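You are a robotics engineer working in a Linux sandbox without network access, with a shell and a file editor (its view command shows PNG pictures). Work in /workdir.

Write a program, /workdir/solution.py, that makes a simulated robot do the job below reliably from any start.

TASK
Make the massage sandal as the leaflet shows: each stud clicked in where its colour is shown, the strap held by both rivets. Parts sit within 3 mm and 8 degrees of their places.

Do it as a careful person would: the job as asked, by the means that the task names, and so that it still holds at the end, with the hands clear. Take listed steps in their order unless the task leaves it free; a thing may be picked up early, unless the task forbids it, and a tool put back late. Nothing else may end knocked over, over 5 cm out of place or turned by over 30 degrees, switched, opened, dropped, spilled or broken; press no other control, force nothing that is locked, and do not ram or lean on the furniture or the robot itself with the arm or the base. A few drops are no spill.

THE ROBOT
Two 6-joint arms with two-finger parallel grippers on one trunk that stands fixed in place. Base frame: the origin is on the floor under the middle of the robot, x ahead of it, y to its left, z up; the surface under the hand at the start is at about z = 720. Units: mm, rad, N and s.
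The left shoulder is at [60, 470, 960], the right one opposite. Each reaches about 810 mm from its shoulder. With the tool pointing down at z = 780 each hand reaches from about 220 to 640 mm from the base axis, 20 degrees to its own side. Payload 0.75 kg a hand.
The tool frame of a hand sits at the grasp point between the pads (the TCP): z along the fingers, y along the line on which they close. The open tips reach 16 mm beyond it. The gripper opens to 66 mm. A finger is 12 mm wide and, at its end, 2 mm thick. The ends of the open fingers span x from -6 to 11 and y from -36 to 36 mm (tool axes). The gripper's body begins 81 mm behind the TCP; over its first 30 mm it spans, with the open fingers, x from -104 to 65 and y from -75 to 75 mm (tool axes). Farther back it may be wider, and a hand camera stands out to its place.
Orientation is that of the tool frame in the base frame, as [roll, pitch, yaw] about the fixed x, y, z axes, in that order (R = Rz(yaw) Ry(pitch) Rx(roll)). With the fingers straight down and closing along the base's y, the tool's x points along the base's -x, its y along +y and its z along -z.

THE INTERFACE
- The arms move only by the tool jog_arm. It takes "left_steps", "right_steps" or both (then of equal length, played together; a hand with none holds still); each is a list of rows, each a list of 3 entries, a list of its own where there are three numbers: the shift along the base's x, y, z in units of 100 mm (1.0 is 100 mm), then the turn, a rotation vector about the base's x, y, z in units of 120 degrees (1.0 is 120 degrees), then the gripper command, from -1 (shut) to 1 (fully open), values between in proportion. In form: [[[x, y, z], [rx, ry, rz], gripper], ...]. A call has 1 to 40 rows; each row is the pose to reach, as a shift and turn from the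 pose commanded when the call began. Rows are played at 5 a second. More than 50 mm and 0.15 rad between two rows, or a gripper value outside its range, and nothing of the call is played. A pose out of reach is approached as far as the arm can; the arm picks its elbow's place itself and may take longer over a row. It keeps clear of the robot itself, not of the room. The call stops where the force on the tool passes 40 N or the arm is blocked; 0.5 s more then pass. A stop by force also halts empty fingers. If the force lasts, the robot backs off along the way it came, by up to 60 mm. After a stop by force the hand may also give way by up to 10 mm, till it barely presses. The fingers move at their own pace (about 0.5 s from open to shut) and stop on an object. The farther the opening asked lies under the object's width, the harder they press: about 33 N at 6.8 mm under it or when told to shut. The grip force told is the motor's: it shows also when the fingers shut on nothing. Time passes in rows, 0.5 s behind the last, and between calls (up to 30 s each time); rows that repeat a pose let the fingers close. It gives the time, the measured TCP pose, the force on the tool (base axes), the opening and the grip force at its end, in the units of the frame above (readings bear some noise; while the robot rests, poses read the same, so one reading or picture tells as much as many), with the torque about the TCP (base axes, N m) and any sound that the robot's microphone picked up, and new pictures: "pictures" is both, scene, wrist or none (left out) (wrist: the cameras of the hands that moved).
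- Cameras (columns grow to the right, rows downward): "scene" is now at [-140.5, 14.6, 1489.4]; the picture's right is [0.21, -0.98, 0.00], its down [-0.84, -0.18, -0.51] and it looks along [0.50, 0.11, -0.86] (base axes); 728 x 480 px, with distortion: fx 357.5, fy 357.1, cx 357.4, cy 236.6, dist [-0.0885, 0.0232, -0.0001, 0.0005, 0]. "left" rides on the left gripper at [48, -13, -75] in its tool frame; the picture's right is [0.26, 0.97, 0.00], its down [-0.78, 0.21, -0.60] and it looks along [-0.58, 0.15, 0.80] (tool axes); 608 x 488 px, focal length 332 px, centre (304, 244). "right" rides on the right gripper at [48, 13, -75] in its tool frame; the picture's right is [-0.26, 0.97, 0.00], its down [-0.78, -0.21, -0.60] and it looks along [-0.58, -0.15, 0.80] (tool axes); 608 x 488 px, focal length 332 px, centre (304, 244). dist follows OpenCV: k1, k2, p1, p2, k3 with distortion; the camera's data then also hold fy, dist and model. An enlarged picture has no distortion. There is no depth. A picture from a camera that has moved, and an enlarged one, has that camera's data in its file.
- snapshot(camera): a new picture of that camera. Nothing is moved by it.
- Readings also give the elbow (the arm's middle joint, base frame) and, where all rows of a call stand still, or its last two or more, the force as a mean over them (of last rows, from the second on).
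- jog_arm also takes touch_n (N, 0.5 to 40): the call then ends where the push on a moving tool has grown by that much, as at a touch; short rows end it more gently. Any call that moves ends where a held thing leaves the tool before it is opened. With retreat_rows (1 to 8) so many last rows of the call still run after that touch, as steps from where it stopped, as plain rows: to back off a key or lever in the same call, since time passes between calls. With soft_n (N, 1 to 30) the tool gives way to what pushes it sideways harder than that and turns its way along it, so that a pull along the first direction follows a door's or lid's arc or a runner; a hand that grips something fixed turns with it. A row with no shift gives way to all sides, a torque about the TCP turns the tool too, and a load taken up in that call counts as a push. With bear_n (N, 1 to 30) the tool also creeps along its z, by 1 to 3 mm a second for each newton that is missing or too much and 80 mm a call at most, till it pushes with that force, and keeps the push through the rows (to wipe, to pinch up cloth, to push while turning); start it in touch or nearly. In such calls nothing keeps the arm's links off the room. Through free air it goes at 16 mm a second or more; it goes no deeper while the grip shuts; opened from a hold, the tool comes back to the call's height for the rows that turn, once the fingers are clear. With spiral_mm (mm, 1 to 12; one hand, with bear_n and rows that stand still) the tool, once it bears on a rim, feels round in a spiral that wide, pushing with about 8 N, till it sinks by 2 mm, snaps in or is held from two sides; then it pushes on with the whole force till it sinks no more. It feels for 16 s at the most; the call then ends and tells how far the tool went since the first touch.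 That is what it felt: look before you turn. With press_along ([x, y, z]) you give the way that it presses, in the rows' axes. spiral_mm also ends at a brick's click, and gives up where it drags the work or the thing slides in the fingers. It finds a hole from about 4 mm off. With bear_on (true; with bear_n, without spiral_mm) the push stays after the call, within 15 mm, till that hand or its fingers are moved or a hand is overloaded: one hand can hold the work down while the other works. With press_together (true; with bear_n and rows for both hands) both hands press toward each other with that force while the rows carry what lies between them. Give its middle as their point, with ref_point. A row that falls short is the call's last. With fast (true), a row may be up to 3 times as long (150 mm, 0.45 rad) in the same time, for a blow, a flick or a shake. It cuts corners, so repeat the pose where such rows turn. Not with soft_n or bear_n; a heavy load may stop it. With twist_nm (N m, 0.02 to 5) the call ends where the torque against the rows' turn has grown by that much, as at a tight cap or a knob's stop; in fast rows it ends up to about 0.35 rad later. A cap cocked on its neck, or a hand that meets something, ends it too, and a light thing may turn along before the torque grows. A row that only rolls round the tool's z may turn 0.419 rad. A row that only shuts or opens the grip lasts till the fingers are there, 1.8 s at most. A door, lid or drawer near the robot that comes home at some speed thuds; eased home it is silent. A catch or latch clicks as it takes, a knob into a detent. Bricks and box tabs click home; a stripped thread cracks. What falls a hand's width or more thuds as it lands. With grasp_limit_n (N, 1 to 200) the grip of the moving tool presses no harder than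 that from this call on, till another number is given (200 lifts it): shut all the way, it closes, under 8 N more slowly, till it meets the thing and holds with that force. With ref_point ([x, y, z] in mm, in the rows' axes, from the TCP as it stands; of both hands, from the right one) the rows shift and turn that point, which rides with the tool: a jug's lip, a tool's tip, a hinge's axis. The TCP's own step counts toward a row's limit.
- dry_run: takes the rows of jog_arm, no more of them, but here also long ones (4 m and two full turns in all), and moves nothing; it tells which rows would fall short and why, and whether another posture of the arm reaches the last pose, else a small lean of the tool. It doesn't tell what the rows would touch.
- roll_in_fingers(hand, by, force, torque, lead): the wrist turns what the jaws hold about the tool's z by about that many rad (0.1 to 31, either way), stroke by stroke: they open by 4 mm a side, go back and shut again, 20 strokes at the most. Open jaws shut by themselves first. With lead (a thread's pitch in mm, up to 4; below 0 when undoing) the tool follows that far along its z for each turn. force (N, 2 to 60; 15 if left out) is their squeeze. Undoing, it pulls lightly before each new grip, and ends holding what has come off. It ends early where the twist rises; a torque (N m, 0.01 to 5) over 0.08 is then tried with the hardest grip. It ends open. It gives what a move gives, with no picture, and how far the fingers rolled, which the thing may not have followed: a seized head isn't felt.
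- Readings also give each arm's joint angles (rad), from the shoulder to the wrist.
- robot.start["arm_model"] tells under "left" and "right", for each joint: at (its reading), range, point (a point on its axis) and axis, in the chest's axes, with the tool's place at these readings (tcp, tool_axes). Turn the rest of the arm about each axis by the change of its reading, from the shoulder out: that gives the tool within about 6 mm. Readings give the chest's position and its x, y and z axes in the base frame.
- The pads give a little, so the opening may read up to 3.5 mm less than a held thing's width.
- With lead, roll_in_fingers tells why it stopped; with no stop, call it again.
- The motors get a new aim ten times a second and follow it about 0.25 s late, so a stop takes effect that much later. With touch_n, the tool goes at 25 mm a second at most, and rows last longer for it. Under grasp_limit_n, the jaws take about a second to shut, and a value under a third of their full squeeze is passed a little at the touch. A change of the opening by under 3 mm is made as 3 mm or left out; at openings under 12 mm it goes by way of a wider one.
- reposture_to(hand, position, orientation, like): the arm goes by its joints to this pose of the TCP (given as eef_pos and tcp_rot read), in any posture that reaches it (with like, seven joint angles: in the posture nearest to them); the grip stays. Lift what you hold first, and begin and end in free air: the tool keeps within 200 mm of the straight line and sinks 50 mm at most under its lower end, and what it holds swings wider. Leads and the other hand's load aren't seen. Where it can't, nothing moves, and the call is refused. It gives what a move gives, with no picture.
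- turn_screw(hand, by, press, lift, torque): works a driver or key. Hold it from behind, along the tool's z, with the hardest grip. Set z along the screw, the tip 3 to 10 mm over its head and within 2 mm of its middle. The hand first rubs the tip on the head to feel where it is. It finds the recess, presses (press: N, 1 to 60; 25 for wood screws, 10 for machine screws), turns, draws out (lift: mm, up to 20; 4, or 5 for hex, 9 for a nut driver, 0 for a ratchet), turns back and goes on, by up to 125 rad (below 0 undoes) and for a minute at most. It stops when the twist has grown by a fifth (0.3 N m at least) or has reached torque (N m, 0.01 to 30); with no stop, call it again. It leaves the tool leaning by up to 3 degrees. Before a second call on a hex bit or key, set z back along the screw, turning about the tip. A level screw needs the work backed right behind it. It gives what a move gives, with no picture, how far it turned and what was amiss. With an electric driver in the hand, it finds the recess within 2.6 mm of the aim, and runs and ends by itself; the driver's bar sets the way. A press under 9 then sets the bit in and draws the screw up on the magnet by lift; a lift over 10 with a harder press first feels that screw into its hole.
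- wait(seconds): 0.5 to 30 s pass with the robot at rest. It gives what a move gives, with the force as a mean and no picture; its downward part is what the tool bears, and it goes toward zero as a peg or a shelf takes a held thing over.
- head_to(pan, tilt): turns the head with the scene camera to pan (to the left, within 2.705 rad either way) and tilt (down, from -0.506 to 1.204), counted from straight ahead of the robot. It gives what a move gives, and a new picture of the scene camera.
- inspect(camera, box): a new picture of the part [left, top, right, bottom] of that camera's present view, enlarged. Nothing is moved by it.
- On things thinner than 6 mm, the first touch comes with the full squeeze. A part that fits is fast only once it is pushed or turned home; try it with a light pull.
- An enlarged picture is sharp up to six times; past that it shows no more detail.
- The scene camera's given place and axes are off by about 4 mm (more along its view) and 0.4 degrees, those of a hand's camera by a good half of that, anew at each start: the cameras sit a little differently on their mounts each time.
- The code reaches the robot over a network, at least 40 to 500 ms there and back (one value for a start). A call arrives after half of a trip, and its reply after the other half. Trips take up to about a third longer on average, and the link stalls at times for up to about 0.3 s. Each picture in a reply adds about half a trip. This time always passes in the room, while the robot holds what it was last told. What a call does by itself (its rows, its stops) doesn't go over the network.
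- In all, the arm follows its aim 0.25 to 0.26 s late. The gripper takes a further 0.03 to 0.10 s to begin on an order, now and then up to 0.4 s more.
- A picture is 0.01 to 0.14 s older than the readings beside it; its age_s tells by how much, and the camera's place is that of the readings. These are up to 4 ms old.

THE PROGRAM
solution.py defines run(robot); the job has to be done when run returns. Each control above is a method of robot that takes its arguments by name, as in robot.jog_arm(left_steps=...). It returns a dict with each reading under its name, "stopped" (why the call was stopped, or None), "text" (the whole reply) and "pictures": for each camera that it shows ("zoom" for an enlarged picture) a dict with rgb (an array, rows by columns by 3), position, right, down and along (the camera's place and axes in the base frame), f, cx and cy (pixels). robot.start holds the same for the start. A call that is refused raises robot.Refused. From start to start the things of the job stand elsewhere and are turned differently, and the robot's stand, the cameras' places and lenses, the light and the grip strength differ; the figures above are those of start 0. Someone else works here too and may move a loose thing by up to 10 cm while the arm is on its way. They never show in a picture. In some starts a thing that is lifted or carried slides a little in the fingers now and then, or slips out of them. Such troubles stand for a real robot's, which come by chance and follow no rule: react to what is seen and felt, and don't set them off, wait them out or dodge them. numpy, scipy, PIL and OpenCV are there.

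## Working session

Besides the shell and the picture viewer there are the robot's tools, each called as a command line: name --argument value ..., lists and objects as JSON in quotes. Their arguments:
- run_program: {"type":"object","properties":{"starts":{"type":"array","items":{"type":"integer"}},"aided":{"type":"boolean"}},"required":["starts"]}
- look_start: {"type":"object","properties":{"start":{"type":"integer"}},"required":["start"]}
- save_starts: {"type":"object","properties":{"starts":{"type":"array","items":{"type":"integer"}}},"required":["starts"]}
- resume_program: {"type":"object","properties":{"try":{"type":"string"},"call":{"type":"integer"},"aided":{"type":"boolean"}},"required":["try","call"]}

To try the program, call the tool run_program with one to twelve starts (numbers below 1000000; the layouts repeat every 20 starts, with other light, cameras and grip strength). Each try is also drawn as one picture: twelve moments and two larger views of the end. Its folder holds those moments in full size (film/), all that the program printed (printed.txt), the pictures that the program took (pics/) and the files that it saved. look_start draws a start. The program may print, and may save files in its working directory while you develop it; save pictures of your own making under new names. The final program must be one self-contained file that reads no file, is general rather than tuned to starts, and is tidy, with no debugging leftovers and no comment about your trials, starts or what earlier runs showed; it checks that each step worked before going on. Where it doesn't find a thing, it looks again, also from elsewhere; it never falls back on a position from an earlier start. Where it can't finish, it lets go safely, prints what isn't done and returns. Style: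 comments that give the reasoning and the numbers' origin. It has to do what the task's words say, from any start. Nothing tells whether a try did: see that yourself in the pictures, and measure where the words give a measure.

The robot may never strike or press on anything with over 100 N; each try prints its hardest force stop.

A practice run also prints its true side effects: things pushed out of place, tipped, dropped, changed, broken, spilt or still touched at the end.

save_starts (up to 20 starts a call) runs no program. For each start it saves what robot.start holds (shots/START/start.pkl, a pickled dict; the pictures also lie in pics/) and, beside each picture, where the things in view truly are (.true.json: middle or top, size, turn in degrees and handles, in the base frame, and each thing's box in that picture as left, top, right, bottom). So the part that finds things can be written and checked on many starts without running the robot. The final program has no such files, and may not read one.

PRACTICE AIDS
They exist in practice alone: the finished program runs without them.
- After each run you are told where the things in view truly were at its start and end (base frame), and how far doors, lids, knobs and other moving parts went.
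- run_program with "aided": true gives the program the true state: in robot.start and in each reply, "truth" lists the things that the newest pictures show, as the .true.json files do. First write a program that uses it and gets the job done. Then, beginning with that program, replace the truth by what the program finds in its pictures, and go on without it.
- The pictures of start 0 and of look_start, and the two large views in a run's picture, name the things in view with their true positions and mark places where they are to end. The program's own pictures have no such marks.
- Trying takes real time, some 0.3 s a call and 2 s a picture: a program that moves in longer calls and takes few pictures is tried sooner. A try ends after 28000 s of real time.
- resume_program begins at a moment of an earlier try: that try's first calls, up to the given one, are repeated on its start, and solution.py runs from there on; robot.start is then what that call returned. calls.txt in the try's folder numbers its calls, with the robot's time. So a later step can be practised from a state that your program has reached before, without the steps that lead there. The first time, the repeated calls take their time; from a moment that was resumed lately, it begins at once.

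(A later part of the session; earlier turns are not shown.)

View /workdir/v/a.png

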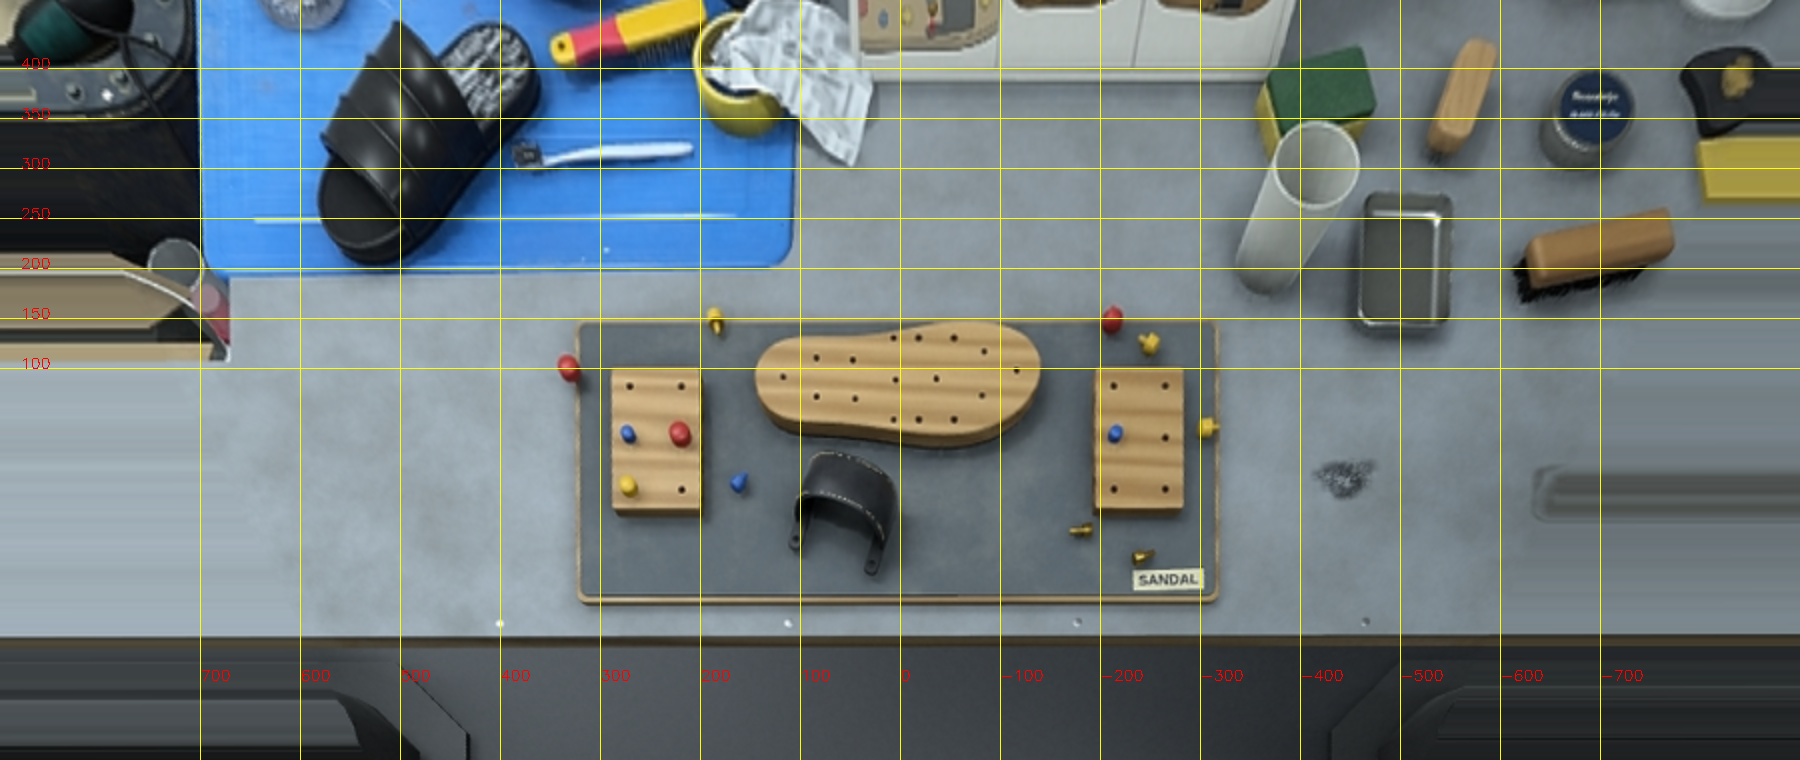

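```bash
cd /workdir && ls && wc -l src/* && cat mk.sh && cat src/a_geom.py src/a_kit.py
```

```text
__pycache__
dev.py
exp
lay.py
lib.py
m.py
mk.sh
mont.py
pics
runs
shots
solution.py
src
src_old
start0
t_cl.py
t_fing.py
t_id.py
t_id2.py
t_id3.py
t_kp.py
t_out.py
t_plan.py
t_plan2.py
t_plan3.py
t_pnp.py
t_prof.py
t_s1.py
t_s2.py
t_s3.py
t_s4.py
t_s5.py
t_s6.py
t_s7.py
t_strap.py
t_world.py
v
    84 src/a_geom.py
   103 src/a_kit.py
   496 src/b_vision.py
   311 src/c_arm.py
   308 src/d_world.py
   302 src/e_plan.py
   398 src/f_skills.py
   172 src/g_main.py
    29 src/z_dev.py
  2203 total
#!/bin/bash
# usage: mk.sh extra.py ...   (dev build)
cd /workdir; cat $(ls src/[a-m]_*.py) src/z_dev.py "$@" > solution.py; python3 -m py_compile solution.py
"""Assembles the massage sandal of the leaflet: ten studs, the strap, two rivets."""
import functools
import itertools

import cv2
import numpy as np
from scipy.spatial.transform import Rotation

# ---------------------------------------------------------------- geometry
UP = np.array([0.0, 0.0, 1.0])
DOWN = np.diag([-1.0, 1.0, -1.0])


def norm(v):
    return np.linalg.norm(v, axis=-1)


def unit(v):
    return np.asarray(v, float) / norm(v)


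def wrap(angle):
    return (angle + np.pi) % (2 * np.pi) - np.pi


def turn(vector):
    return cv2.Rodrigues(np.asarray(vector, float))[0]


def turn_vector(matrix):
    return Rotation.from_matrix(matrix).as_rotvec()


def turn_onto(a, b):
    """The shortest turn that takes direction a to direction b."""
    axis = np.cross(a, b)
    return turn(axis * np.arctan2(norm(axis), a @ b) / (norm(axis) + 1e-12))


def rz(a):
    c, s = np.cos(a), np.sin(a)
    return np.array([[c, -s, 0], [s, c, 0], [0, 0, 1]])


def ry(a):
    c, s = np.cos(a), np.sin(a)
    return np.array([[c, 0, s], [0, 1, 0], [-s, 0, c]])


def heading(azimuth):
    return np.array([np.cos(azimuth), np.sin(azimuth), 0.0])


def azimuth_of(v):
    return np.arctan2(v[1], v[0])


def angle_between(a, b):
    return np.arctan2(norm(np.cross(a, b)), a @ b)


def axes_along(axis):
    """Some axes whose z is this axis."""
    first = unit(np.cross(axis, np.eye(3)[np.argmin(np.abs(axis))]))
    return np.c_[first, np.cross(axis, first), axis]


def lean(azimuth, tilt):
    """Tool axes with level jaws: pointing down, tilted toward the azimuth.

    A tilt above 0 lowers the hand camera's side, one below 0 raises it."""
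    return rz(azimuth) @ ry(-tilt) @ DOWN


def box(xs, ys, zs):
    return np.array(list(itertools.product(xs, ys, zs)), float)


CIRCLE = np.array([heading(a) for a in np.linspace(0, 2 * np.pi, 36, endpoint=False)])


class Failed(Exception):
    """A step did not work; the caller looks again and tries anew."""



# ---------------------------------------------------------------- the kit (mm)
# Sole frame: u from heel to toe, v to the left, origin in the middle of its top.
# Places and sizes are measured in enlarged pictures of the parts; the colours are
# those of step 2 of the leaflet.
STUD_HOLES = [((-112, 2), 'red'), ((-80, 20), 'yellow'), ((-80, -17), 'blue'),
              ((-45, 18), 'red'), ((-43, -19), 'yellow'), ((-4, -1), 'blue'),
              ((35, 0), 'yellow'), ((81, 26), 'red'), ((79, -16), 'yellow'), ((112, 8), 'blue')]
RIVET_HOLES = [((-6, 39), 'brass'), ((-6, -39), 'brass')]
PEG_HOLES = [((18, 39), None), ((52, 39), None), ((18, -39), None), ((52, -39), None)]
HOLES = np.array([(u, v, 0.0) for (u, v), _ in STUD_HOLES + RIVET_HOLES + PEG_HOLES])
KINDS = [kind for _, kind in STUD_HOLES + RIVET_HOLES + PEG_HOLES]
HOLE_RADII = np.array([3.0 if kind else 3.5 for kind in KINDS])
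STUDS, RIVETS, PEGS = range(10), range(10, 12), range(12, 16)
SOLE_WIDTHS = [(-139, -3, 7), (-131, -21, 25), (-121, -31, 34), (-105, -37, 40), (-70, -40, 41),
               (-35, -43, 43), (-10, -47, 46), (15, -50, 51), (40, -52, 54), (60, -50, 56),
               (80, -47, 55), (100, -39, 51), (116, -27, 44), (127, -15, 36), (135, 3, 20)]
SOLE_EDGE = np.array([(u, right, 0.0) for u, right, _ in SOLE_WIDTHS]
                     + [(u, left, 0.0) for u, _, left in SOLE_WIDTHS[::-1]])
TABLE, BOARD, RACK, SOLE = 720.0, 730.0, 745.0, 754.0     # heights of the tops
# Board frame: x away from the robot, y to its left, origin in the middle at z = 0.
BOARD_HALF = np.array([140.0, 320.0])
RACKS = [box((-55, 75), (y - 40, y + 40), (BOARD, RACK)) for y in (-235, 235)]
RACK_HOLES = box((-40, 10, 60), (-260, -210, 210, 260), (RACK,))

# How each colour stands out from wood and grey, as weights on log R, log G and log B.
TINTS = {'red': (1.0, -1.4, 0.4), 'yellow': (-0.9, 2.0, -1.1), 'brass': (-0.9, 2.0, -1.1),
         'blue': (-0.6, 0.0, 0.6), 'dark': (-0.5, -0.3, 0.0)}


class Piece:
    """A convex piece of a thing, or the rim of a hole in it, as points in its frame."""

    def __init__(self, points, colour, solid=True):
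        self.points, self.colour, self.solid = points, colour, solid

    def at(self, position, axes):
        return position + self.points @ axes.T


class Shape:
    """A stud or rivet. The origin is the middle of the head's underside; z runs along the stem."""

    wall = 8.0      # the head is a cylinder this high under an elliptic dome

    def __init__(self, colour, radius, dome, stem):
        self.radius, self.height, self.stem = radius, self.wall + dome, stem
        head = [(0, radius - 0.5), (-0.5, radius)] + [
            (-self.wall - dome * np.sin(t), radius * np.cos(t)) for t in np.linspace(0, 1.55, 9)]
        pin = [(0, 2.78), (stem - 1.5, 2.78), (stem, 1.77)]
        self.pieces = [Piece(np.concatenate([CIRCLE * r + UP * z for z, r in rings]), colour)
                       for rings in (head, pin)]
        # The surface as rings of points about 1 mm apart, with their normals and areas.
        corners = np.array(head[::-1] + pin + [(stem, 0)])
        rings = np.array([np.r_[a + (b - a) * share, (b - a) / count] for a, b in zip(corners, corners[1:])
                          for count in [int(norm(b - a)) + 1] for share in (np.arange(count) + 0.5) / count])
        self.skin = np.concatenate([CIRCLE * r + UP * z for z, r, _, _ in rings])
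        self.normals = np.concatenate([(CIRCLE * dz - UP * dr) / np.hypot(dz, dr) for _, _, dz, dr in rings])
        self.areas = np.repeat(rings[:, 1] * norm(rings[:, 2:]), len(CIRCLE))
        self.on_pin = self.skin[:, 2] > 0

    def at(self, centre, axis):
        axes = axes_along(axis)
        return [piece.at(centre, axes) for piece in self.pieces]

    def rest_height(self, axis):
        """How high the origin is over a level surface that the stud rests on."""
        return -min(points[:, 2].min() for points in self.at(np.zeros(3), axis))


SHAPES = {kind: Shape(kind, *sizes) for kind, sizes in [
    ('red', (10, 5, 9)), ('yellow', (8, 4, 9)), ('blue', (6.5, 3.25, 9)), ('brass', (6.25, 1.45, 13.2))]}

# Strap frame: the sole's, when the strap sits in its place. It is an arch on two flat
# feet. Each foot has two pegs below and ends toward the heel in a lug with a hole.
FOOT, PEG = 3.0, 7.0        # thickness of a foot, length of a peg
BAND = (10.0, 59.0)         # u of the arch's edges
SLOPE = 0.2                 # its top falls toward the toe by this much a mm


def arch(u, angles, depth=0.0):
    """Points across the arch, at this depth under its stitches."""
    side, rise = np.sign(np.cos(angles)) * np.abs(np.cos(angles)) ** 0.77, np.abs(np.sin(angles)) ** 0.815
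    return np.c_[np.full(len(angles), u), (45.34 - depth) * side, FOOT + 0.6 + (57.25 - SLOPE * u - depth) * rise]


def strap_pieces():
    edges = np.array([arch(u, np.linspace(0, np.pi, 17), depth) for u in BAND for depth in (0.5, 3.5)])
    band = [edges[:, k:k + 2].reshape(-1, 3) for k in range(16)]
    feet = [np.concatenate([middle + CIRCLE[::3] * 6 for middle in box(us, (v,), (0, FOOT))])
            for v in (39, -39) for us in ((-8.7, 4), (4, 53))]
    pegs = [HOLES[k] + np.r_[CIRCLE[::3] * 3, CIRCLE[::3] * 2.6 - UP * PEG] for k in PEGS]
    return [Piece(points, 'dark') for points in band + feet + pegs]


STRAP = strap_pieces()
STRAP_MIDDLE = np.array([30.0, 0.0, 25.0])
STITCHES = np.array([arch(u, np.pi / 2 + (np.arange(40) - 19.5) * 0.07087) for u in (13.7, 55.2)])


def pieces_of(kind):
    return [] if kind is None else STRAP if kind == 'strap' else SHAPES[kind].pieces
```

```bash
cd /workdir && cat src/c_arm.py
```

```text
# ---------------------------------------------------------------- the arm
# Link lengths and joint ranges are those of robot.start['arm_model']. The left arm
# mirrors the right one. Joints: waist, shoulder, elbow, forearm roll, wrist, hand roll.
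UPPER_ARM, FOREARM, HAND, CRANK = 305.9, 300.0, 199.8, 0.1974
# The ranges less a margin for sag. The wrist stays bent one way, because near
# straight the two rolls line up and the arm cannot follow a pose.
LOWEST = np.array([-2.9, -1.7, 0.55, -2.85, 0.38, -2.9])
HIGHEST = np.array([2.9, 1.17, 3.0, 2.85, 2.1, 2.9])
# A joint follows only once its aim leads it by about this much (rad), and it yields
# to a load with this stiffness (N m per rad). Both show in the arm's readings.
FRICTION_BAND = np.array([0.0013, 0.016, 0.0042, 0.0012, 0.0015, 0.0015])
STIFFNESS = np.array([500.0, 130.0, 1600.0, 55.0, 100.0, 20.0])
TIP = np.array([2.8, 0.0, 16.0])        # middle of the fingers' ends in the tool frame
TIP_HALF = 4.6                          # half of their width there
FULL_OPENING = 66.0
STILL = (np.zeros(3), np.zeros(3))      # a row that holds the pose


def finger_section(z):
    """A finger is a wedge: its least x, greatest x and thickness at this z of the tool frame."""
    share = min((16 - z) / 61, 1.15)
    return -1.8 - 22.2 * share, 7.4 + 19.6 * share, 2 + 26 * share


def finger_hull(side, opening):
    return np.concatenate([box((low, high), side * (opening / 2 + np.array([0, thick])), (z,))
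                           for z in (16, -45) for low, high, thick in [finger_section(z)]])


class Link:
    """The robot and its newest reply."""

    def __init__(self, robot):
        self.robot, self.last, self.clicks = robot, dict(robot.start), 0

    def call(self, control, **arguments):
        try:
            reply = getattr(self.robot, control)(**arguments)
        except self.robot.Refused as refusal:
            raise Failed('%s was refused: %s' % (control, refusal)) from None
        # A picture of an earlier moment must not pass for a new one.
        self.last = {**self.last, 'pictures': {}, 'stopped': None, **reply}
        self.clicks += any('heard' in line and 'snap' in line for line in reply['text'].splitlines())
        if 'heard' in reply['text']: log('    HEARD', [l for l in reply['text'].splitlines() if 'heard' in l])  #DEV
        return reply


class Arm:
    """One arm: its kinematics, its camera, and moves that allow for joint friction.

    The readings are off by millimetres and degrees. Whenever the hand camera sees a
    thing of known pose, offset and twist are set so that poses agree with that thing."""

    def __init__(self, link, name):
        self.link, self.name = link, name
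        self.side = 1 if name == 'left' else -1
        self.shoulder = np.array(link.last['arm_model'][name]['point'][1]) + link.last['chest position']
        self.opening = FULL_OPENING
        self.lead = np.zeros(6)         # where in its friction band each joint is
        self.mount = np.zeros(3)        # how far the camera sits off its given place
        self.offset, self.twist, self.offsets = np.zeros(3), np.eye(3), [np.zeros(3)]
        self.lens = None                # a view in the tool frame, to aim enlarged pictures by
        self.kind = self.load = self.width = None       # what it holds, its pose in the tool frame
        self.parked = False

    # -------------------------------------------------------- kinematics
    def read(self, what):
        return self.link.last[self.name + '_' + what]

    def reading(self):
        return np.array(self.read('eef_pos')), Rotation.from_euler('xyz', self.read('tcp_rot')).as_matrix()

    def pose(self):
        position, axes = self.reading()
        return position - self.offset, self.twist @ axes

    def forward(self, q):
        waist = rz(-self.side * q[0])
        forearm = waist @ ry(q[1] + q[2])
        axes = forearm @ rz(-self.side * q[3]) @ ry(q[4]) @ rz(-self.side * q[5])
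        return (self.shoulder + UPPER_ARM * (waist @ ry(q[1] + CRANK))[:, 2]
                + FOREARM * forearm[:, 2] + HAND * axes[:, 2]), axes

    def inverse(self, position, axes):
        wrist = position - HAND * axes[:, 2] - self.shoulder
        cosine = (wrist @ wrist - UPPER_ARM ** 2 - FOREARM ** 2) / (2 * UPPER_ARM * FOREARM)
        bend, azimuth = np.arccos(min(max(cosine, -1), 1)), azimuth_of(wrist)
        upper = (np.arctan2(np.hypot(*wrist[:2]), wrist[2])
                 - np.arctan2(FOREARM * np.sin(bend), UPPER_ARM + FOREARM * np.cos(bend)))
        m = (rz(azimuth) @ ry(upper + bend)).T @ axes
        return np.array([-self.side * azimuth, upper - CRANK, bend + CRANK,
                         -self.side * np.arctan2(m[1, 2], m[0, 2]), np.arctan2(np.hypot(*m[:2, 2]), m[2, 2]),
                         -self.side * np.arctan2(m[2, 1], -m[2, 0])])

    def joints(self):
        return self.inverse(*self.reading())

    def joints_for(self, position, axes):
        return self.inverse(position + self.offset, self.twist.T @ axes)

    def slack(self, position, axes):
        """How far (rad) the joints stay inside their ranges at this pose."""
        q = self.joints_for(position, axes)
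        return min((q - LOWEST).min(), (HIGHEST - q).min())

    def correct(self, seen, true, rotation=np.eye(3)):
        """Makes a point that was seen at one place be at the other, and turns the tool's pose."""
        position = self.pose()[0]
        offset = self.offset + position + rotation @ (seen - position) - true
        if norm(offset - np.median(self.offsets, 0)) > 32:
            raise Failed('it is not where it was')
        self.offset, self.twist = offset, rotation @ self.twist

    def forget_correction(self):
        """A correction holds for one posture. Its usual part, the scene camera's error, stays."""
        if norm(self.offset - np.median(self.offsets, 0)) > 0:
            self.offsets.append(self.offset)
        self.offset, self.twist = np.median(self.offsets, 0), np.eye(3)

    # -------------------------------------------------------- moves
    def jog(self, rows, pictures='none', **options):
        """Plays rows of (shift, turn) from the pose commanded so far. Returns why it stopped, if so."""
        grip = float(np.clip(2 * self.opening / FULL_OPENING - 1, -1, 1))
        steps = [[(shift / 100).tolist(), (rotation / (2 * np.pi / 3)).tolist(), grip] for shift, rotation in rows]
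        self.parked = False
        stopped = self.link.call('jog_arm', pictures=pictures, **{self.name + '_steps': steps}, **options)['stopped']
        if stopped: log('    STOPPED', stopped[:200])  #DEV
        if self.kind and self.read('grip_width') < self.width * 0.6:
            self.kind = None
            raise Failed('it slipped out of the %s hand' % self.name)
        return stopped

    def play(self, aims, pace=35.0, hold=1, **options):
        """Moves the command along these joint angles, at most pace mm and 0.13 rad a row."""
        poses = [self.forward(aims[0])]
        for a, b in zip(aims, aims[1:]):
            count = 1
            while True:
                part = [self.forward(a + (b - a) * k / count) for k in range(count + 1)]
                longest = max(max(norm(p[0] - n[0]) / pace, norm(turn_vector(n[1] @ p[1].T)) / 0.13)
                              for p, n in zip(part, part[1:]))
                if longest <= 1:
                    break
                count = max(count + 1, int(count * longest))
            poses += part[1:]
        poses += poses[-1:] * hold
        for k in range(0, len(poses) - 1, 40):
            origin, axes = poses[k]
            stopped = self.jog([(p - origin, turn_vector(a @ axes.T)) for p, a in poses[k + 1:k + 41]],
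                               **(options if k + 41 >= len(poses) else dict(options, pictures='none')))
            if stopped:
                return stopped

    def follow(self, path, **options):
        """Goes through these joint angles; a joint that reverses is given its friction band twice."""
        start = self.joints()
        aims, lead, last = [start], self.lead, start
        for q in path:
            moved = np.abs(q - last) > 0.0015
            lead, last = np.where(moved, np.sign(q - last) * FRICTION_BAND, lead), np.where(moved, q, last)
            aims.append(q + lead - self.lead)
        stopped = self.play(aims, **options)
        went = self.joints() - start
        stuck = np.clip(self.lead + aims[-1] - start - went, -FRICTION_BAND, FRICTION_BAND)
        self.lead = np.where((np.abs(went) > 0.004) | (len(path) > 1), lead, stuck)
        if stopped:
            raise Failed('the %s arm was stopped: %s' % (self.name, stopped[:90]))

    def line(self, position, axes=None, **options):
        """Goes straight to a pose."""
        here, now = self.pose()
        swing = np.zeros(3) if axes is None else turn_vector(axes @ now.T)
        count = int(max(norm(position - here) / 30, norm(swing) / 0.12)) + 1
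        path = np.array([self.joints_for(here + (position - here) * k / count, turn(swing * k / count) @ now)
                         for k in range(count + 1)])
        if (np.any(path[1:] < np.minimum(LOWEST - 0.2, path[0] - 0.01)) or np.any(path[1:] > HIGHEST + 0.2)
                or np.abs(np.diff(path, axis=0)).max() > 1):
            log('    cannot', path[0], path[-1])  #DEV
            raise Failed('the %s arm cannot go that way' % self.name)
        self.follow(path[1:], **options)

    def place_of(self, point):
        """Where a point of the tool frame is."""
        position, axes = self.pose()
        return position + axes @ point

    def bring(self, point, target, axes, tolerance, **options):
        """Brings a point of the tool frame to the target, in as many moves as friction makes needed."""
        self.line(target - axes @ point, axes, **options)
        for _ in range(3):
            miss = target - self.place_of(point)
            log('      miss', miss)  #DEV
            if norm(miss * (1, 1, 0.6)) < tolerance:
                break
            self.line(self.pose()[0] + miss, **options)

    def rise(self, height):
        """Goes straight up; where the joints cannot do that, the shoulder alone lifts the arm."""
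        position, axes = self.pose()
        if self.slack(position + UP * height, axes) > -0.15:
            self.line(position + UP * height, pace=20)
        else:
            self.follow([self.joints() - np.eye(6)[1] * height / norm((position - self.shoulder)[:2])], pace=20)

    def set_opening(self, opening, **options):
        self.opening = opening
        self.jog([STILL] * 2, **options)

    def let_go(self, gap):
        """Opens by this much on each side."""
        self.kind = None
        self.set_opening(min(self.read('grip_width') + 2 + 2 * gap, FULL_OPENING))

    def bear(self, force, seconds):
        """Creeps down till it bears with this force."""
        self.jog([STILL] * int(5 * seconds), bear_n=force, press_along=[0, 0, -1])
        self.lead[1] = FRICTION_BAND[1]

    def press(self, force):
        """Pushes down till it hears a click or reads this force, and lets off again.

        A command that just lies lower would also push outward, nearly as hard, because
        the shoulder is soft and the elbow stiff. So each joint's aim is led by just
        the torque that an upright force needs."""
        start, clicks, top = self.joints(), self.link.clicks, self.pose()[0][2]
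        levers = np.array([self.forward(start + d)[0][2] - self.forward(start)[0][2] for d in np.eye(6) * 1e-4]) * 10
        asked = 0.0
        while asked < 2 * force and self.link.clicks == clicks and self.pose()[0][2] > top - 25:
            more = min(7.0, force - self.read('force')[2])
            if more < 1.5:
                break
            if self.play([start - levers / STIFFNESS * n for n in (asked, asked + more)], pace=3):
                return self.link.clicks > clicks        # the robot has let off by itself
            asked += more
            state(self, 'press %.0f' % asked)  #DEV
        self.play([start - levers / STIFFNESS * n for n in (asked, 0)], pace=8)
        state(self, 'let off')  #DEV
        return self.link.clicks > clicks

    # -------------------------------------------------------- the camera
    def view(self, picture):
        position, axes = self.pose()
        view = View(picture, *self.reading())
        view.origin, view.axes = position + axes @ (view.origin + self.mount), axes @ view.axes
        return view

    def look(self):
        pictures = self.link.last['pictures']
        if self.name not in pictures:
            pictures = self.link.call('snapshot', camera=self.name)['pictures']
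        return self.view(pictures[self.name])

    def look_at(self, point, width):
        """An enlarged view that is width mm wide round a point."""
        position, axes = self.pose()
        part = self.lens.zoom_box(axes.T @ (point - position) - self.mount, width)
        return self.view(self.link.call('inspect', camera=self.name, box=part)['pictures']['zoom'])

    def fingers(self, sides=(-1, 1)):
        position, axes = self.pose()
        return [position + finger_hull(side, self.read('grip_width')) @ axes.T for side in sides]

    def held(self):
        """The pose of what it holds."""
        return self.place_of(self.load[0]), self.pose()[1] @ self.load[1]

    def set_held(self, pose):
        position, axes = self.pose()
        self.load = axes.T @ (pose[0] - position), axes.T @ pose[1]

    def calibrate(self):
        """Finds how the camera sits on its mount from three edges of each open fingertip."""
        view = self.lens = View(self.link.call('snapshot', camera=self.name)['pictures'][self.name], *self.reading())
        y = self.read('grip_width') / 2
        edges = np.array([[(x, s * (y + d), z) for x, d, z in edge] for s in (-1, 1) for edge in (
            ((7.37, 3.76, 15.92), (9.77, 9.16, 3.92)), ((-1.83, 0, 15.92), (7.37, 0, 15.92)),
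            ((-1.83, 0, 15.92), (-7.38, 1.65, 0.92)))])
        inside = np.array([(TIP[0], s * (y + 2), 5) for s in (-1, 1) for _ in range(3)])
        light = np.log(cv2.GaussianBlur(view.rgb.mean(2), (0, 0), 0.7) + 25)

        def lines(shift):
            ends = view.project(edges - shift)
            outward = (ends[:, 1] - ends[:, 0])[:, ::-1] * [1, -1]
            outward *= np.sign((outward * (ends.mean(1) - view.project(inside - shift))).sum(1))[:, None]
            return ends, outward / norm(outward)[:, None]

        shift = np.zeros(3)
        for reach in (22, 12, 6, 3):
            ends, outward = lines(shift)
            along = ends[:, :1] + (ends[:, 1:] - ends[:, :1]) * np.linspace(0.15, 0.9, 10)[:, None]
            steps = np.arange(-reach, reach, 0.25)
            pixels = along[:, :, None] + outward[:, None, None] * steps[:, None]
            rise = np.gradient(view.sample(pixels.reshape(60, -1, 2), light), axis=1)
            rise = cv2.blur(rise, (5, 1)).reshape(6, 10, -1)
            found = along + outward[:, None] * steps[rise.argmax(2)][..., None]
            clear = rise.max(2) > 0.015
            if clear.sum() < 30:
                return False

            def residuals(x):
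                ends, outward = lines(x)
                return ((found - ends[:, :1]) * outward[:, None]).sum(2)[clear] / 0.4

            shift, r = solve(residuals, shift, np.full(3, 2.5))
        log('calibrate', self.name, shift, (np.abs(r) < 2).sum())  #DEV
        if (np.abs(r) < 2).sum() < 42:
            return False
        self.mount = shift
        return True
```

```bash
cd /workdir && cat src/d_world.py
```

```text
# ---------------------------------------------------------------- what is where
class Chart:
    """A grid over the table, seen from above; rows run along x."""

    corner, cell, shape = np.array([120.0, -900.0]), 2.0, (380, 900)
    points = np.stack(np.meshgrid(corner[0] + cell * np.arange(shape[0]),
                                  corner[1] + cell * np.arange(shape[1]), indexing='ij'), -1)

    @classmethod
    def index(cls, points):
        cells = np.clip(np.rint((points[..., :2] - cls.corner) / cls.cell), 0, np.array(cls.shape) - 1).astype(int)
        return cells[..., 0], cells[..., 1]

    @classmethod
    def fill(cls, image, polygon, value):
        corners = (polygon[:, 1::-1] - cls.corner[::-1]) / cls.cell
        return cv2.fillPoly(image, [np.int32(corners * 16)], float(value), shift=4)

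    @classmethod
    def of(cls, view, image, z):
        """An image of the view's size, laid out on the grid as if all in it were at height z."""
        pixels = view.project(np.dstack([cls.points, np.full(cls.shape, z)]))
        return view.sample(pixels, image) * view.inside(pixels)

    @classmethod
    def best_fit(cls, image, polygons, yaws, allowed):
        """Where a pattern of (polygon, weight) agrees best with the image: score, place and yaw."""
        best = (-np.inf,)
        reach = int(max(norm(polygon[:, :2]).max() for polygon, _ in polygons) / cls.cell) + 1
        padded = np.pad(image, reach).astype(np.float32)
        for yaw in yaws:
            pattern = np.zeros((2 * reach + 1,) * 2, np.float32)
            for polygon, weight in polygons:
                cv2.fillPoly(pattern, [np.int32(((polygon @ rz(yaw).T)[:, 1::-1] / cls.cell + reach) * 16)],
                             float(weight), shift=4)
            score = np.where(allowed, cv2.matchTemplate(padded, pattern, cv2.TM_CCORR), -np.inf)
            cell = np.unravel_index(score.argmax(), cls.shape)
            best = max(best, (score[cell] / pattern.clip(0).sum(), cls.points[cell], yaw), key=lambda b: b[0])
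        return best


def plan_of(points):
    """The convex outline of points as seen from above."""
    return points[cv2.convexHull(points[:, :2].astype(np.float32), returnPoints=False)[:, 0]]


def rectangle(xs, ys):
    return plan_of(box(xs, ys, (0,)))


def within(polygon, point):
    """How far a point lies inside a polygon, seen from above (outside: below 0)."""
    return cv2.pointPolygonTest(polygon[:, :2].astype(np.float32), (float(point[0]), float(point[1])), True)


class Part:
    """A stud or rivet. The scene camera tells on which ray it is, a hand camera how it rests."""

    def __init__(self, kind, middle, ray, level):
        self.kind, self.middle, self.ray, self.level = kind, middle, ray, level
        self.centre = self.axis = None
        self.failures = 0

    @property
    def shape(self):
        return SHAPES[self.kind]

    def rest(self, axis, level, sunk=0.0):
        """Moves the head's middle along the ray to the height that this way of resting gives."""
        inward = axis * self.shape.height * 0.45
        z = level + self.shape.rest_height(axis) - sunk - inward[2]
        self.middle = self.middle + self.ray * (z - self.middle[2]) / self.ray[2]
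        self.centre, self.axis, self.level = self.middle + inward, axis, level
        return self

    def solids(self):
        if self.axis is None:       # it may stand or lie, with its stem any way
            return [self.middle + CIRCLE * (self.shape.radius + 6) + UP * 12]
        return self.shape.at(self.centre, self.axis)


class World:
    """The kit as the scene camera sees it."""

    def __init__(self, link):
        self.link = link
        self.board = self.sole = self.strap = None      # poses: place and axes
        self.parts = []                                 # the loose ones
        self.filled, self.clicked = set(), set()        # numbers of holes
        self.strap_seated = False
        self.wide = None

    # -------------------------------------------------------- the model
    def on_board(self, points):
        return self.board[0] + points @ self.board[1].T

    def on_sole(self, points):
        return self.sole[0] + points @ self.sole[1].T

    @staticmethod
    def seat(k):
        """Where the head's underside rests at hole k, in the sole frame."""
        return HOLES[k] + UP * (FOOT if k in RIVETS else 0)

    def seated_part(self, k):
        return Part(KINDS[k], self.on_sole(self.seat(k) + UP * 5), -UP, SOLE).rest(
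            -UP, self.on_sole(self.seat(k))[2], SHAPES[KINDS[k]].stem)

    def open_holes(self, kind=None):
        return [k for k in (*STUDS, *RIVETS) if k not in self.filled and kind in (None, KINDS[k])]

    def marks(self):
        """What a picture of the sole shows: rows for match_spots and pieces for trace."""
        rows, pieces = [], []
        for k, kind in enumerate(KINDS):
            if k in self.filled:
                shape = SHAPES[kind]
                rows.append((*self.seat(k) + UP * shape.height * 0.46, shape.radius * 1.03,
                             COLOURS.index(kind.replace('brass', 'yellow'))))
                lift = 0 if k in self.clicked else 1
                pieces.append(Piece(shape.at(self.seat(k) + UP * lift, -UP)[0], kind))
            elif k in STUDS or not self.strap_seated:
                rows.append((*HOLES[k], HOLE_RADII[k], 0))
                pieces.append(Piece(HOLES[k] + CIRCLE * HOLE_RADII[k], 'dark', solid=False))
        return np.array(rows), pieces + STRAP * self.strap_seated

    def level_under(self, point, on_wood):
        if on_wood:
            return SOLE if within(self.on_sole(SOLE_EDGE), point) > -12 else RACK
        return BOARD if np.all(np.abs((point - self.board[0]) @ self.board[1])[:2] < BOARD_HALF + 2) else TABLE

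    def heights(self, without=()):
        """A chart of the tops of all things but those named or given."""
        chart = np.full(Chart.shape, TABLE, np.float32)
        # Behind the board and off its far corners stands clutter, as tall as a cup. Where
        # the sole or a part lies, there is none.
        for xs, ys in (((150, 500), (-1200, 1200)), ((130, 500), (-1200, -330)), ((130, 500), (330, 1200))):
            Chart.fill(chart, self.on_board(rectangle(xs, ys)), TABLE + 95)
        for point in [part.middle for part in self.parts] + list(self.on_sole(SOLE_EDGE)):
            Chart.fill(chart, point + CIRCLE * 48, TABLE)
        Chart.fill(chart, self.on_board(rectangle(*np.outer(BOARD_HALF, (-1, 1)))), BOARD)
        solids = [self.on_board(rack) for rack in RACKS]
        solids += [points for part in self.parts if part not in without for points in part.solids()]
        if 'sole' not in without:
            Chart.fill(chart, self.on_sole(SOLE_EDGE), SOLE)
            solids += [self.seated_part(k).solids()[0] for k in self.filled if k not in without]
        if self.strap is not None and 'strap' not in without:
            solids += [piece.at(*self.strap) for piece in STRAP]
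        for points in sorted(solids, key=lambda points: points[:, 2].max()):
            top = Chart.fill(np.zeros_like(chart), plan_of(points), points[:, 2].max())
            np.maximum(chart, top, out=chart)
        return chart

    # -------------------------------------------------------- looking
    def aim_head(self, pan=0.0):
        """At this tilt the board, 0.95 m off, is in the middle of the picture."""
        self.wide = View(self.link.call('head_to', pan=pan, tilt=0.8)['pictures']['scene'])

    def zoom(self, point, width):
        return View(self.link.call('inspect', camera='scene', box=self.wide.zoom_box(point, width))['pictures']['zoom'])

    def survey(self):
        """Finds everything anew. The arms must be out of the way."""
        view = self.zoom(np.array([450.0, 0, BOARD]) if self.board is None else self.board[0] + UP * BOARD, 1300)
        self.find_board(view)
        self.find_sole(view)
        if self.strap_seated:
            self.strap = self.sole
        else:
            self.find_strap(view)
        self.find_parts()

    def find_board(self, view):
        """By its two wooden racks and its wooden margin, with grey round them."""
        half = np.outer(BOARD_HALF, (-1, 1))
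        pattern = [(rectangle(*half) - (15, 0, 0), 0.7), (rectangle(*half * 0.97) - (15, 0, 0), 0)]
        for rack in RACKS:
            middle = rack.mean(0)
            pattern += [(middle + (plan_of(rack) - middle) * 1.45, -0.8), (plan_of(rack) - (7, 0, 0), 0),
                        (plan_of(rack), 1)]
        score, place, yaw = Chart.best_fit(Chart.of(view, view.mask('wood'), RACK), pattern,
                                           np.radians(np.arange(-8, 8.1, 1)), Chart.points[..., 0] < 600)
        if score < 0.3:
            raise Failed('the board is not in sight')
        self.board = np.r_[place, 0], rz(yaw)

    def find_sole(self, view=None):
        """By its outline, and then exactly by its holes and studs."""
        view = view or self.zoom(self.sole[0], 600)
        wood = view.mask('wood').astype(np.uint8)
        for rack in RACKS:
            Hull(view, self.on_board(rack)).paint(wood, value=0)
        pattern = [(SOLE_EDGE * (1.15, 1.4, 0), -0.7), (SOLE_EDGE * (1.04, 1.12, 0), 0), (SOLE_EDGE, 1)]
        chart, near = Chart.of(view, wood, SOLE - 10), norm(Chart.points - self.board[0][:2]) < 260
        score, place, yaw = Chart.best_fit(chart, pattern, np.radians(np.arange(0, 180, 6)), near)
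        if score < 0.25:
            raise Failed('the sole is not in sight')
        middle = np.r_[place, SOLE]
        if view.scale(middle) < 1:
            view = self.zoom(middle, 400)
        spots = find_spots(view, 2 * int(6 * view.scale(middle)) + 1)
        spots = spots[norm(view.on_level(spots[:, :2], SOLE) - middle) < 150]
        # The outline does not tell heel from toe for sure; the holes do.
        pose, seen = max((match_spots(view, spots, self.marks()[0], (middle, rz(yaw + half_turn)), middle,
                                      (12, 12, 1, 0.02, 0.03, 0.1)) for half_turn in (0, np.pi)),
                         key=lambda match: len(match[1]))
        log('sole', score, len(seen), len(spots), pose[0], np.degrees(turn_vector(pose[1])), truth(self.link, 'sole', middle))  #DEV
        if len(seen) < 5:
            dump('nosole', view, dots=spots)  #DEV
            raise Failed('the holes of the sole are not in sight')
        self.sole = view.on_level(view.project(pose[0]), SOLE), rz(azimuth_of(pose[1][:, 0]))

    def find_strap(self, view):
        """As the darkest place of its size, and then by its silhouette."""
        x, y = np.moveaxis((Chart.points - self.board[0][:2]) @ self.board[1][:2, :2], -1, 0)
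        dark = Chart.of(view, darkness(view, view.scale(self.sole[0])), BOARD + 25)
        dark = cv2.GaussianBlur(dark * (x > -185), (0, 0), 20 / Chart.cell) * ((x > -165) & (x < 150) & (np.abs(y) < 560))
        middle = np.r_[Chart.points[np.unravel_index(dark.argmax(), Chart.shape)], BOARD + 25]
        view = self.zoom(middle, 320)
        level = self.level_under(middle, within(self.on_sole(SOLE_EDGE), middle) > 20)
        middle = view.on_level(view.project(middle), level + PEG + STRAP_MIDDLE[2])
        self.strap = search_strap(view, middle, np.radians(np.arange(0, 360, 10)), 1.0)
        log('strap', self.strap[0] + self.strap[1] @ [24.5, 0, 24], np.degrees(turn_vector(self.strap[1])), truth(self.link, 'strap', middle))  #DEV
        dump('strap', view, [p.at(*self.strap) for p in STRAP[-4:]])  #DEV

    def find_parts(self):
        """Finds the loose studs and rivets, and those that stand in the sole."""
        found = []
        for y, low, high in ((-300, -640, -150), (0, -150, 150), (300, 150, 640)):
            view = self.zoom(self.on_board(np.array([30, y, BOARD])), 600)
            scale = view.scale(self.on_board(np.array([30, y, BOARD])))
            for colour in ('red', 'yellow', 'blue'):
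                for blob in find_blobs(view, colour, scale):
                    local = (view.on_level(blob.middle, BOARD + 10) - self.board[0]) @ self.board[1]
                    if low <= local[1] < high and -190 < local[0] < 300:
                        found.append((blob, blob.kind(colour), local))
            dump('tile', view, dots=[(*b.middle, 14) for b, _, _ in found if b.view is view])  #DEV
        filled, loose = set(self.clicked), []
        for blob, kind, local in found:
            view, shape = blob.view, SHAPES[kind]
            holes = {k for k in self.filled if TINTS[KINDS[k]] == TINTS[kind] and norm(
                view.on_level(blob.middle, SOLE + self.seat(k)[2] + 6)[:2] - self.on_sole(HOLES[k])[:2]) < 8}
            if holes:
                filled |= holes
                continue
            low = view.on_level(blob.middle, BOARD + 9)
            rack_top = view.on_level(blob.middle, RACK + 6)
            if within(self.on_sole(SOLE_EDGE), low) > -3:
                level = SOLE
            elif (norm(self.on_board(RACK_HOLES)[:, :2] - rack_top[:2]).min() < 9
                  or max(within(plan_of(self.on_board(rack)), low) for rack in RACKS) > 0):
                level = RACK
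            else:
                level = self.level_under(low, False)
            middle = view.on_level(blob.middle, level + 9)
            # Clutter has these colours too, but seldom a stud's outline, and it lies off the board.
            likeness = max(blob.overlap(shape, blob.align(shape, axis, view.depth(middle), 40), axis)
                           for axis in resting_axes()[:26:2])
            doubt = 1 - likeness + np.maximum(np.abs(local[:2]) - BOARD_HALF, 0).max() / 600
            # What is known of a part holds as long as it has not moved.
            same = [part for part in self.parts if TINTS[part.kind] == TINTS[kind]
                    and norm(view.project(part.middle) - blob.middle) < 2 * blob.scale]
            loose.append((doubt, same[0] if same else Part(kind, middle, view.ray(blob.middle), level)))
        loose = [part for doubt, part in sorted(loose, key=lambda p: p[0]) if doubt < 0.62]
        self.filled, self.parts = filled, []
        for kinds in (('red',), ('blue',), ('yellow', 'brass')):
            self.parts += [part for part in loose if part.kind in kinds][:sum(len(self.open_holes(k)) for k in kinds)]
        log('parts', [(p.kind[:2], *p.middle.astype(int).tolist()) for p in self.parts], 'filled', self.filled)  #DEV


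def darkness(view, scale):
    """From 0 to 1: how much darker than the grey board each place is."""
    light = cv2.GaussianBlur(view.rgb.max(2), (0, 0), 0.8)
    small = cv2.resize(light, None, fx=0.25 / scale, fy=0.25 / scale, interpolation=cv2.INTER_AREA)
    board = cv2.resize(cv2.medianBlur(small.astype(np.uint8), 45), tuple(view.size)).astype(np.float32)
    return np.clip((0.92 - light / (np.minimum(board, np.median(light)) + 1)) / 0.35, 0, 1)


def search_strap(view, middle, yaws, leeway):
    """The pose of the upright strap, whose middle is within 45 mm of this place."""
    scale = view.scale(middle)
    shrink = min(1.0, 1.2 / scale)
    reach, size = int(45 * scale * shrink), int(95 * scale * shrink)
    corner = np.rint(view.project(middle) * shrink).astype(int) - reach - size
    dark = cv2.resize(darkness(view, scale), None, fx=shrink, fy=shrink, interpolation=cv2.INTER_AREA)
    dark = cv2.warpAffine(dark, np.c_[np.eye(2), -corner], (2 * (reach + size) + 1,) * 2)
    fits = []
    for yaw in yaws:
        position = middle - rz(yaw) @ STRAP_MIDDLE
        shape = np.zeros(view.size[::-1], np.uint8)
        for piece in STRAP:
            Hull(view, piece.at(position, rz(yaw))).paint(shape)
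        shape = cv2.warpAffine(shape.astype(np.float32), np.c_[np.eye(2) * shrink, -corner - reach], (2 * size + 1,) * 2)
        score = cv2.matchTemplate(dark, shape - cv2.GaussianBlur(shape, (0, 0), 5 * scale * shrink) * 0.85, cv2.TM_CCORR)
        shift = (np.array(np.unravel_index(score.argmax(), score.shape))[::-1] - reach) / shrink
        fits.append((score.max(), position + view.on_level(view.project(middle) + shift, middle[2]) - middle, yaw))
    fits.sort(key=lambda fit: -fit[0])
    # Front and back look much alike, so the best fit of either is refined.
    rivals = fits[:1] + [fit for fit in fits if abs(wrap(fit[2] - fits[0][2])) > 2][:1]
    traces = [trace([view], STRAP, (position, rz(yaw)), position + rz(yaw) @ STRAP_MIDDLE,
                    (5, 5, leeway, 0.05, 0.05, 0.1), reaches=(5, 3, 2, 1)) for _, position, yaw in rivals]
    log('   strap fits', [(round(f[0]), round(np.degrees(f[2]))) for f in rivals], [t[2].sum() / t[1].sum() for t in traces])  #DEV
    pose, shown, good = max(traces, key=lambda t: t[2].sum() / max(t[1].sum(), 1))
    if good.sum() < 0.25 * shown.sum():
        raise Failed('the strap is not in sight')
    return pose
```

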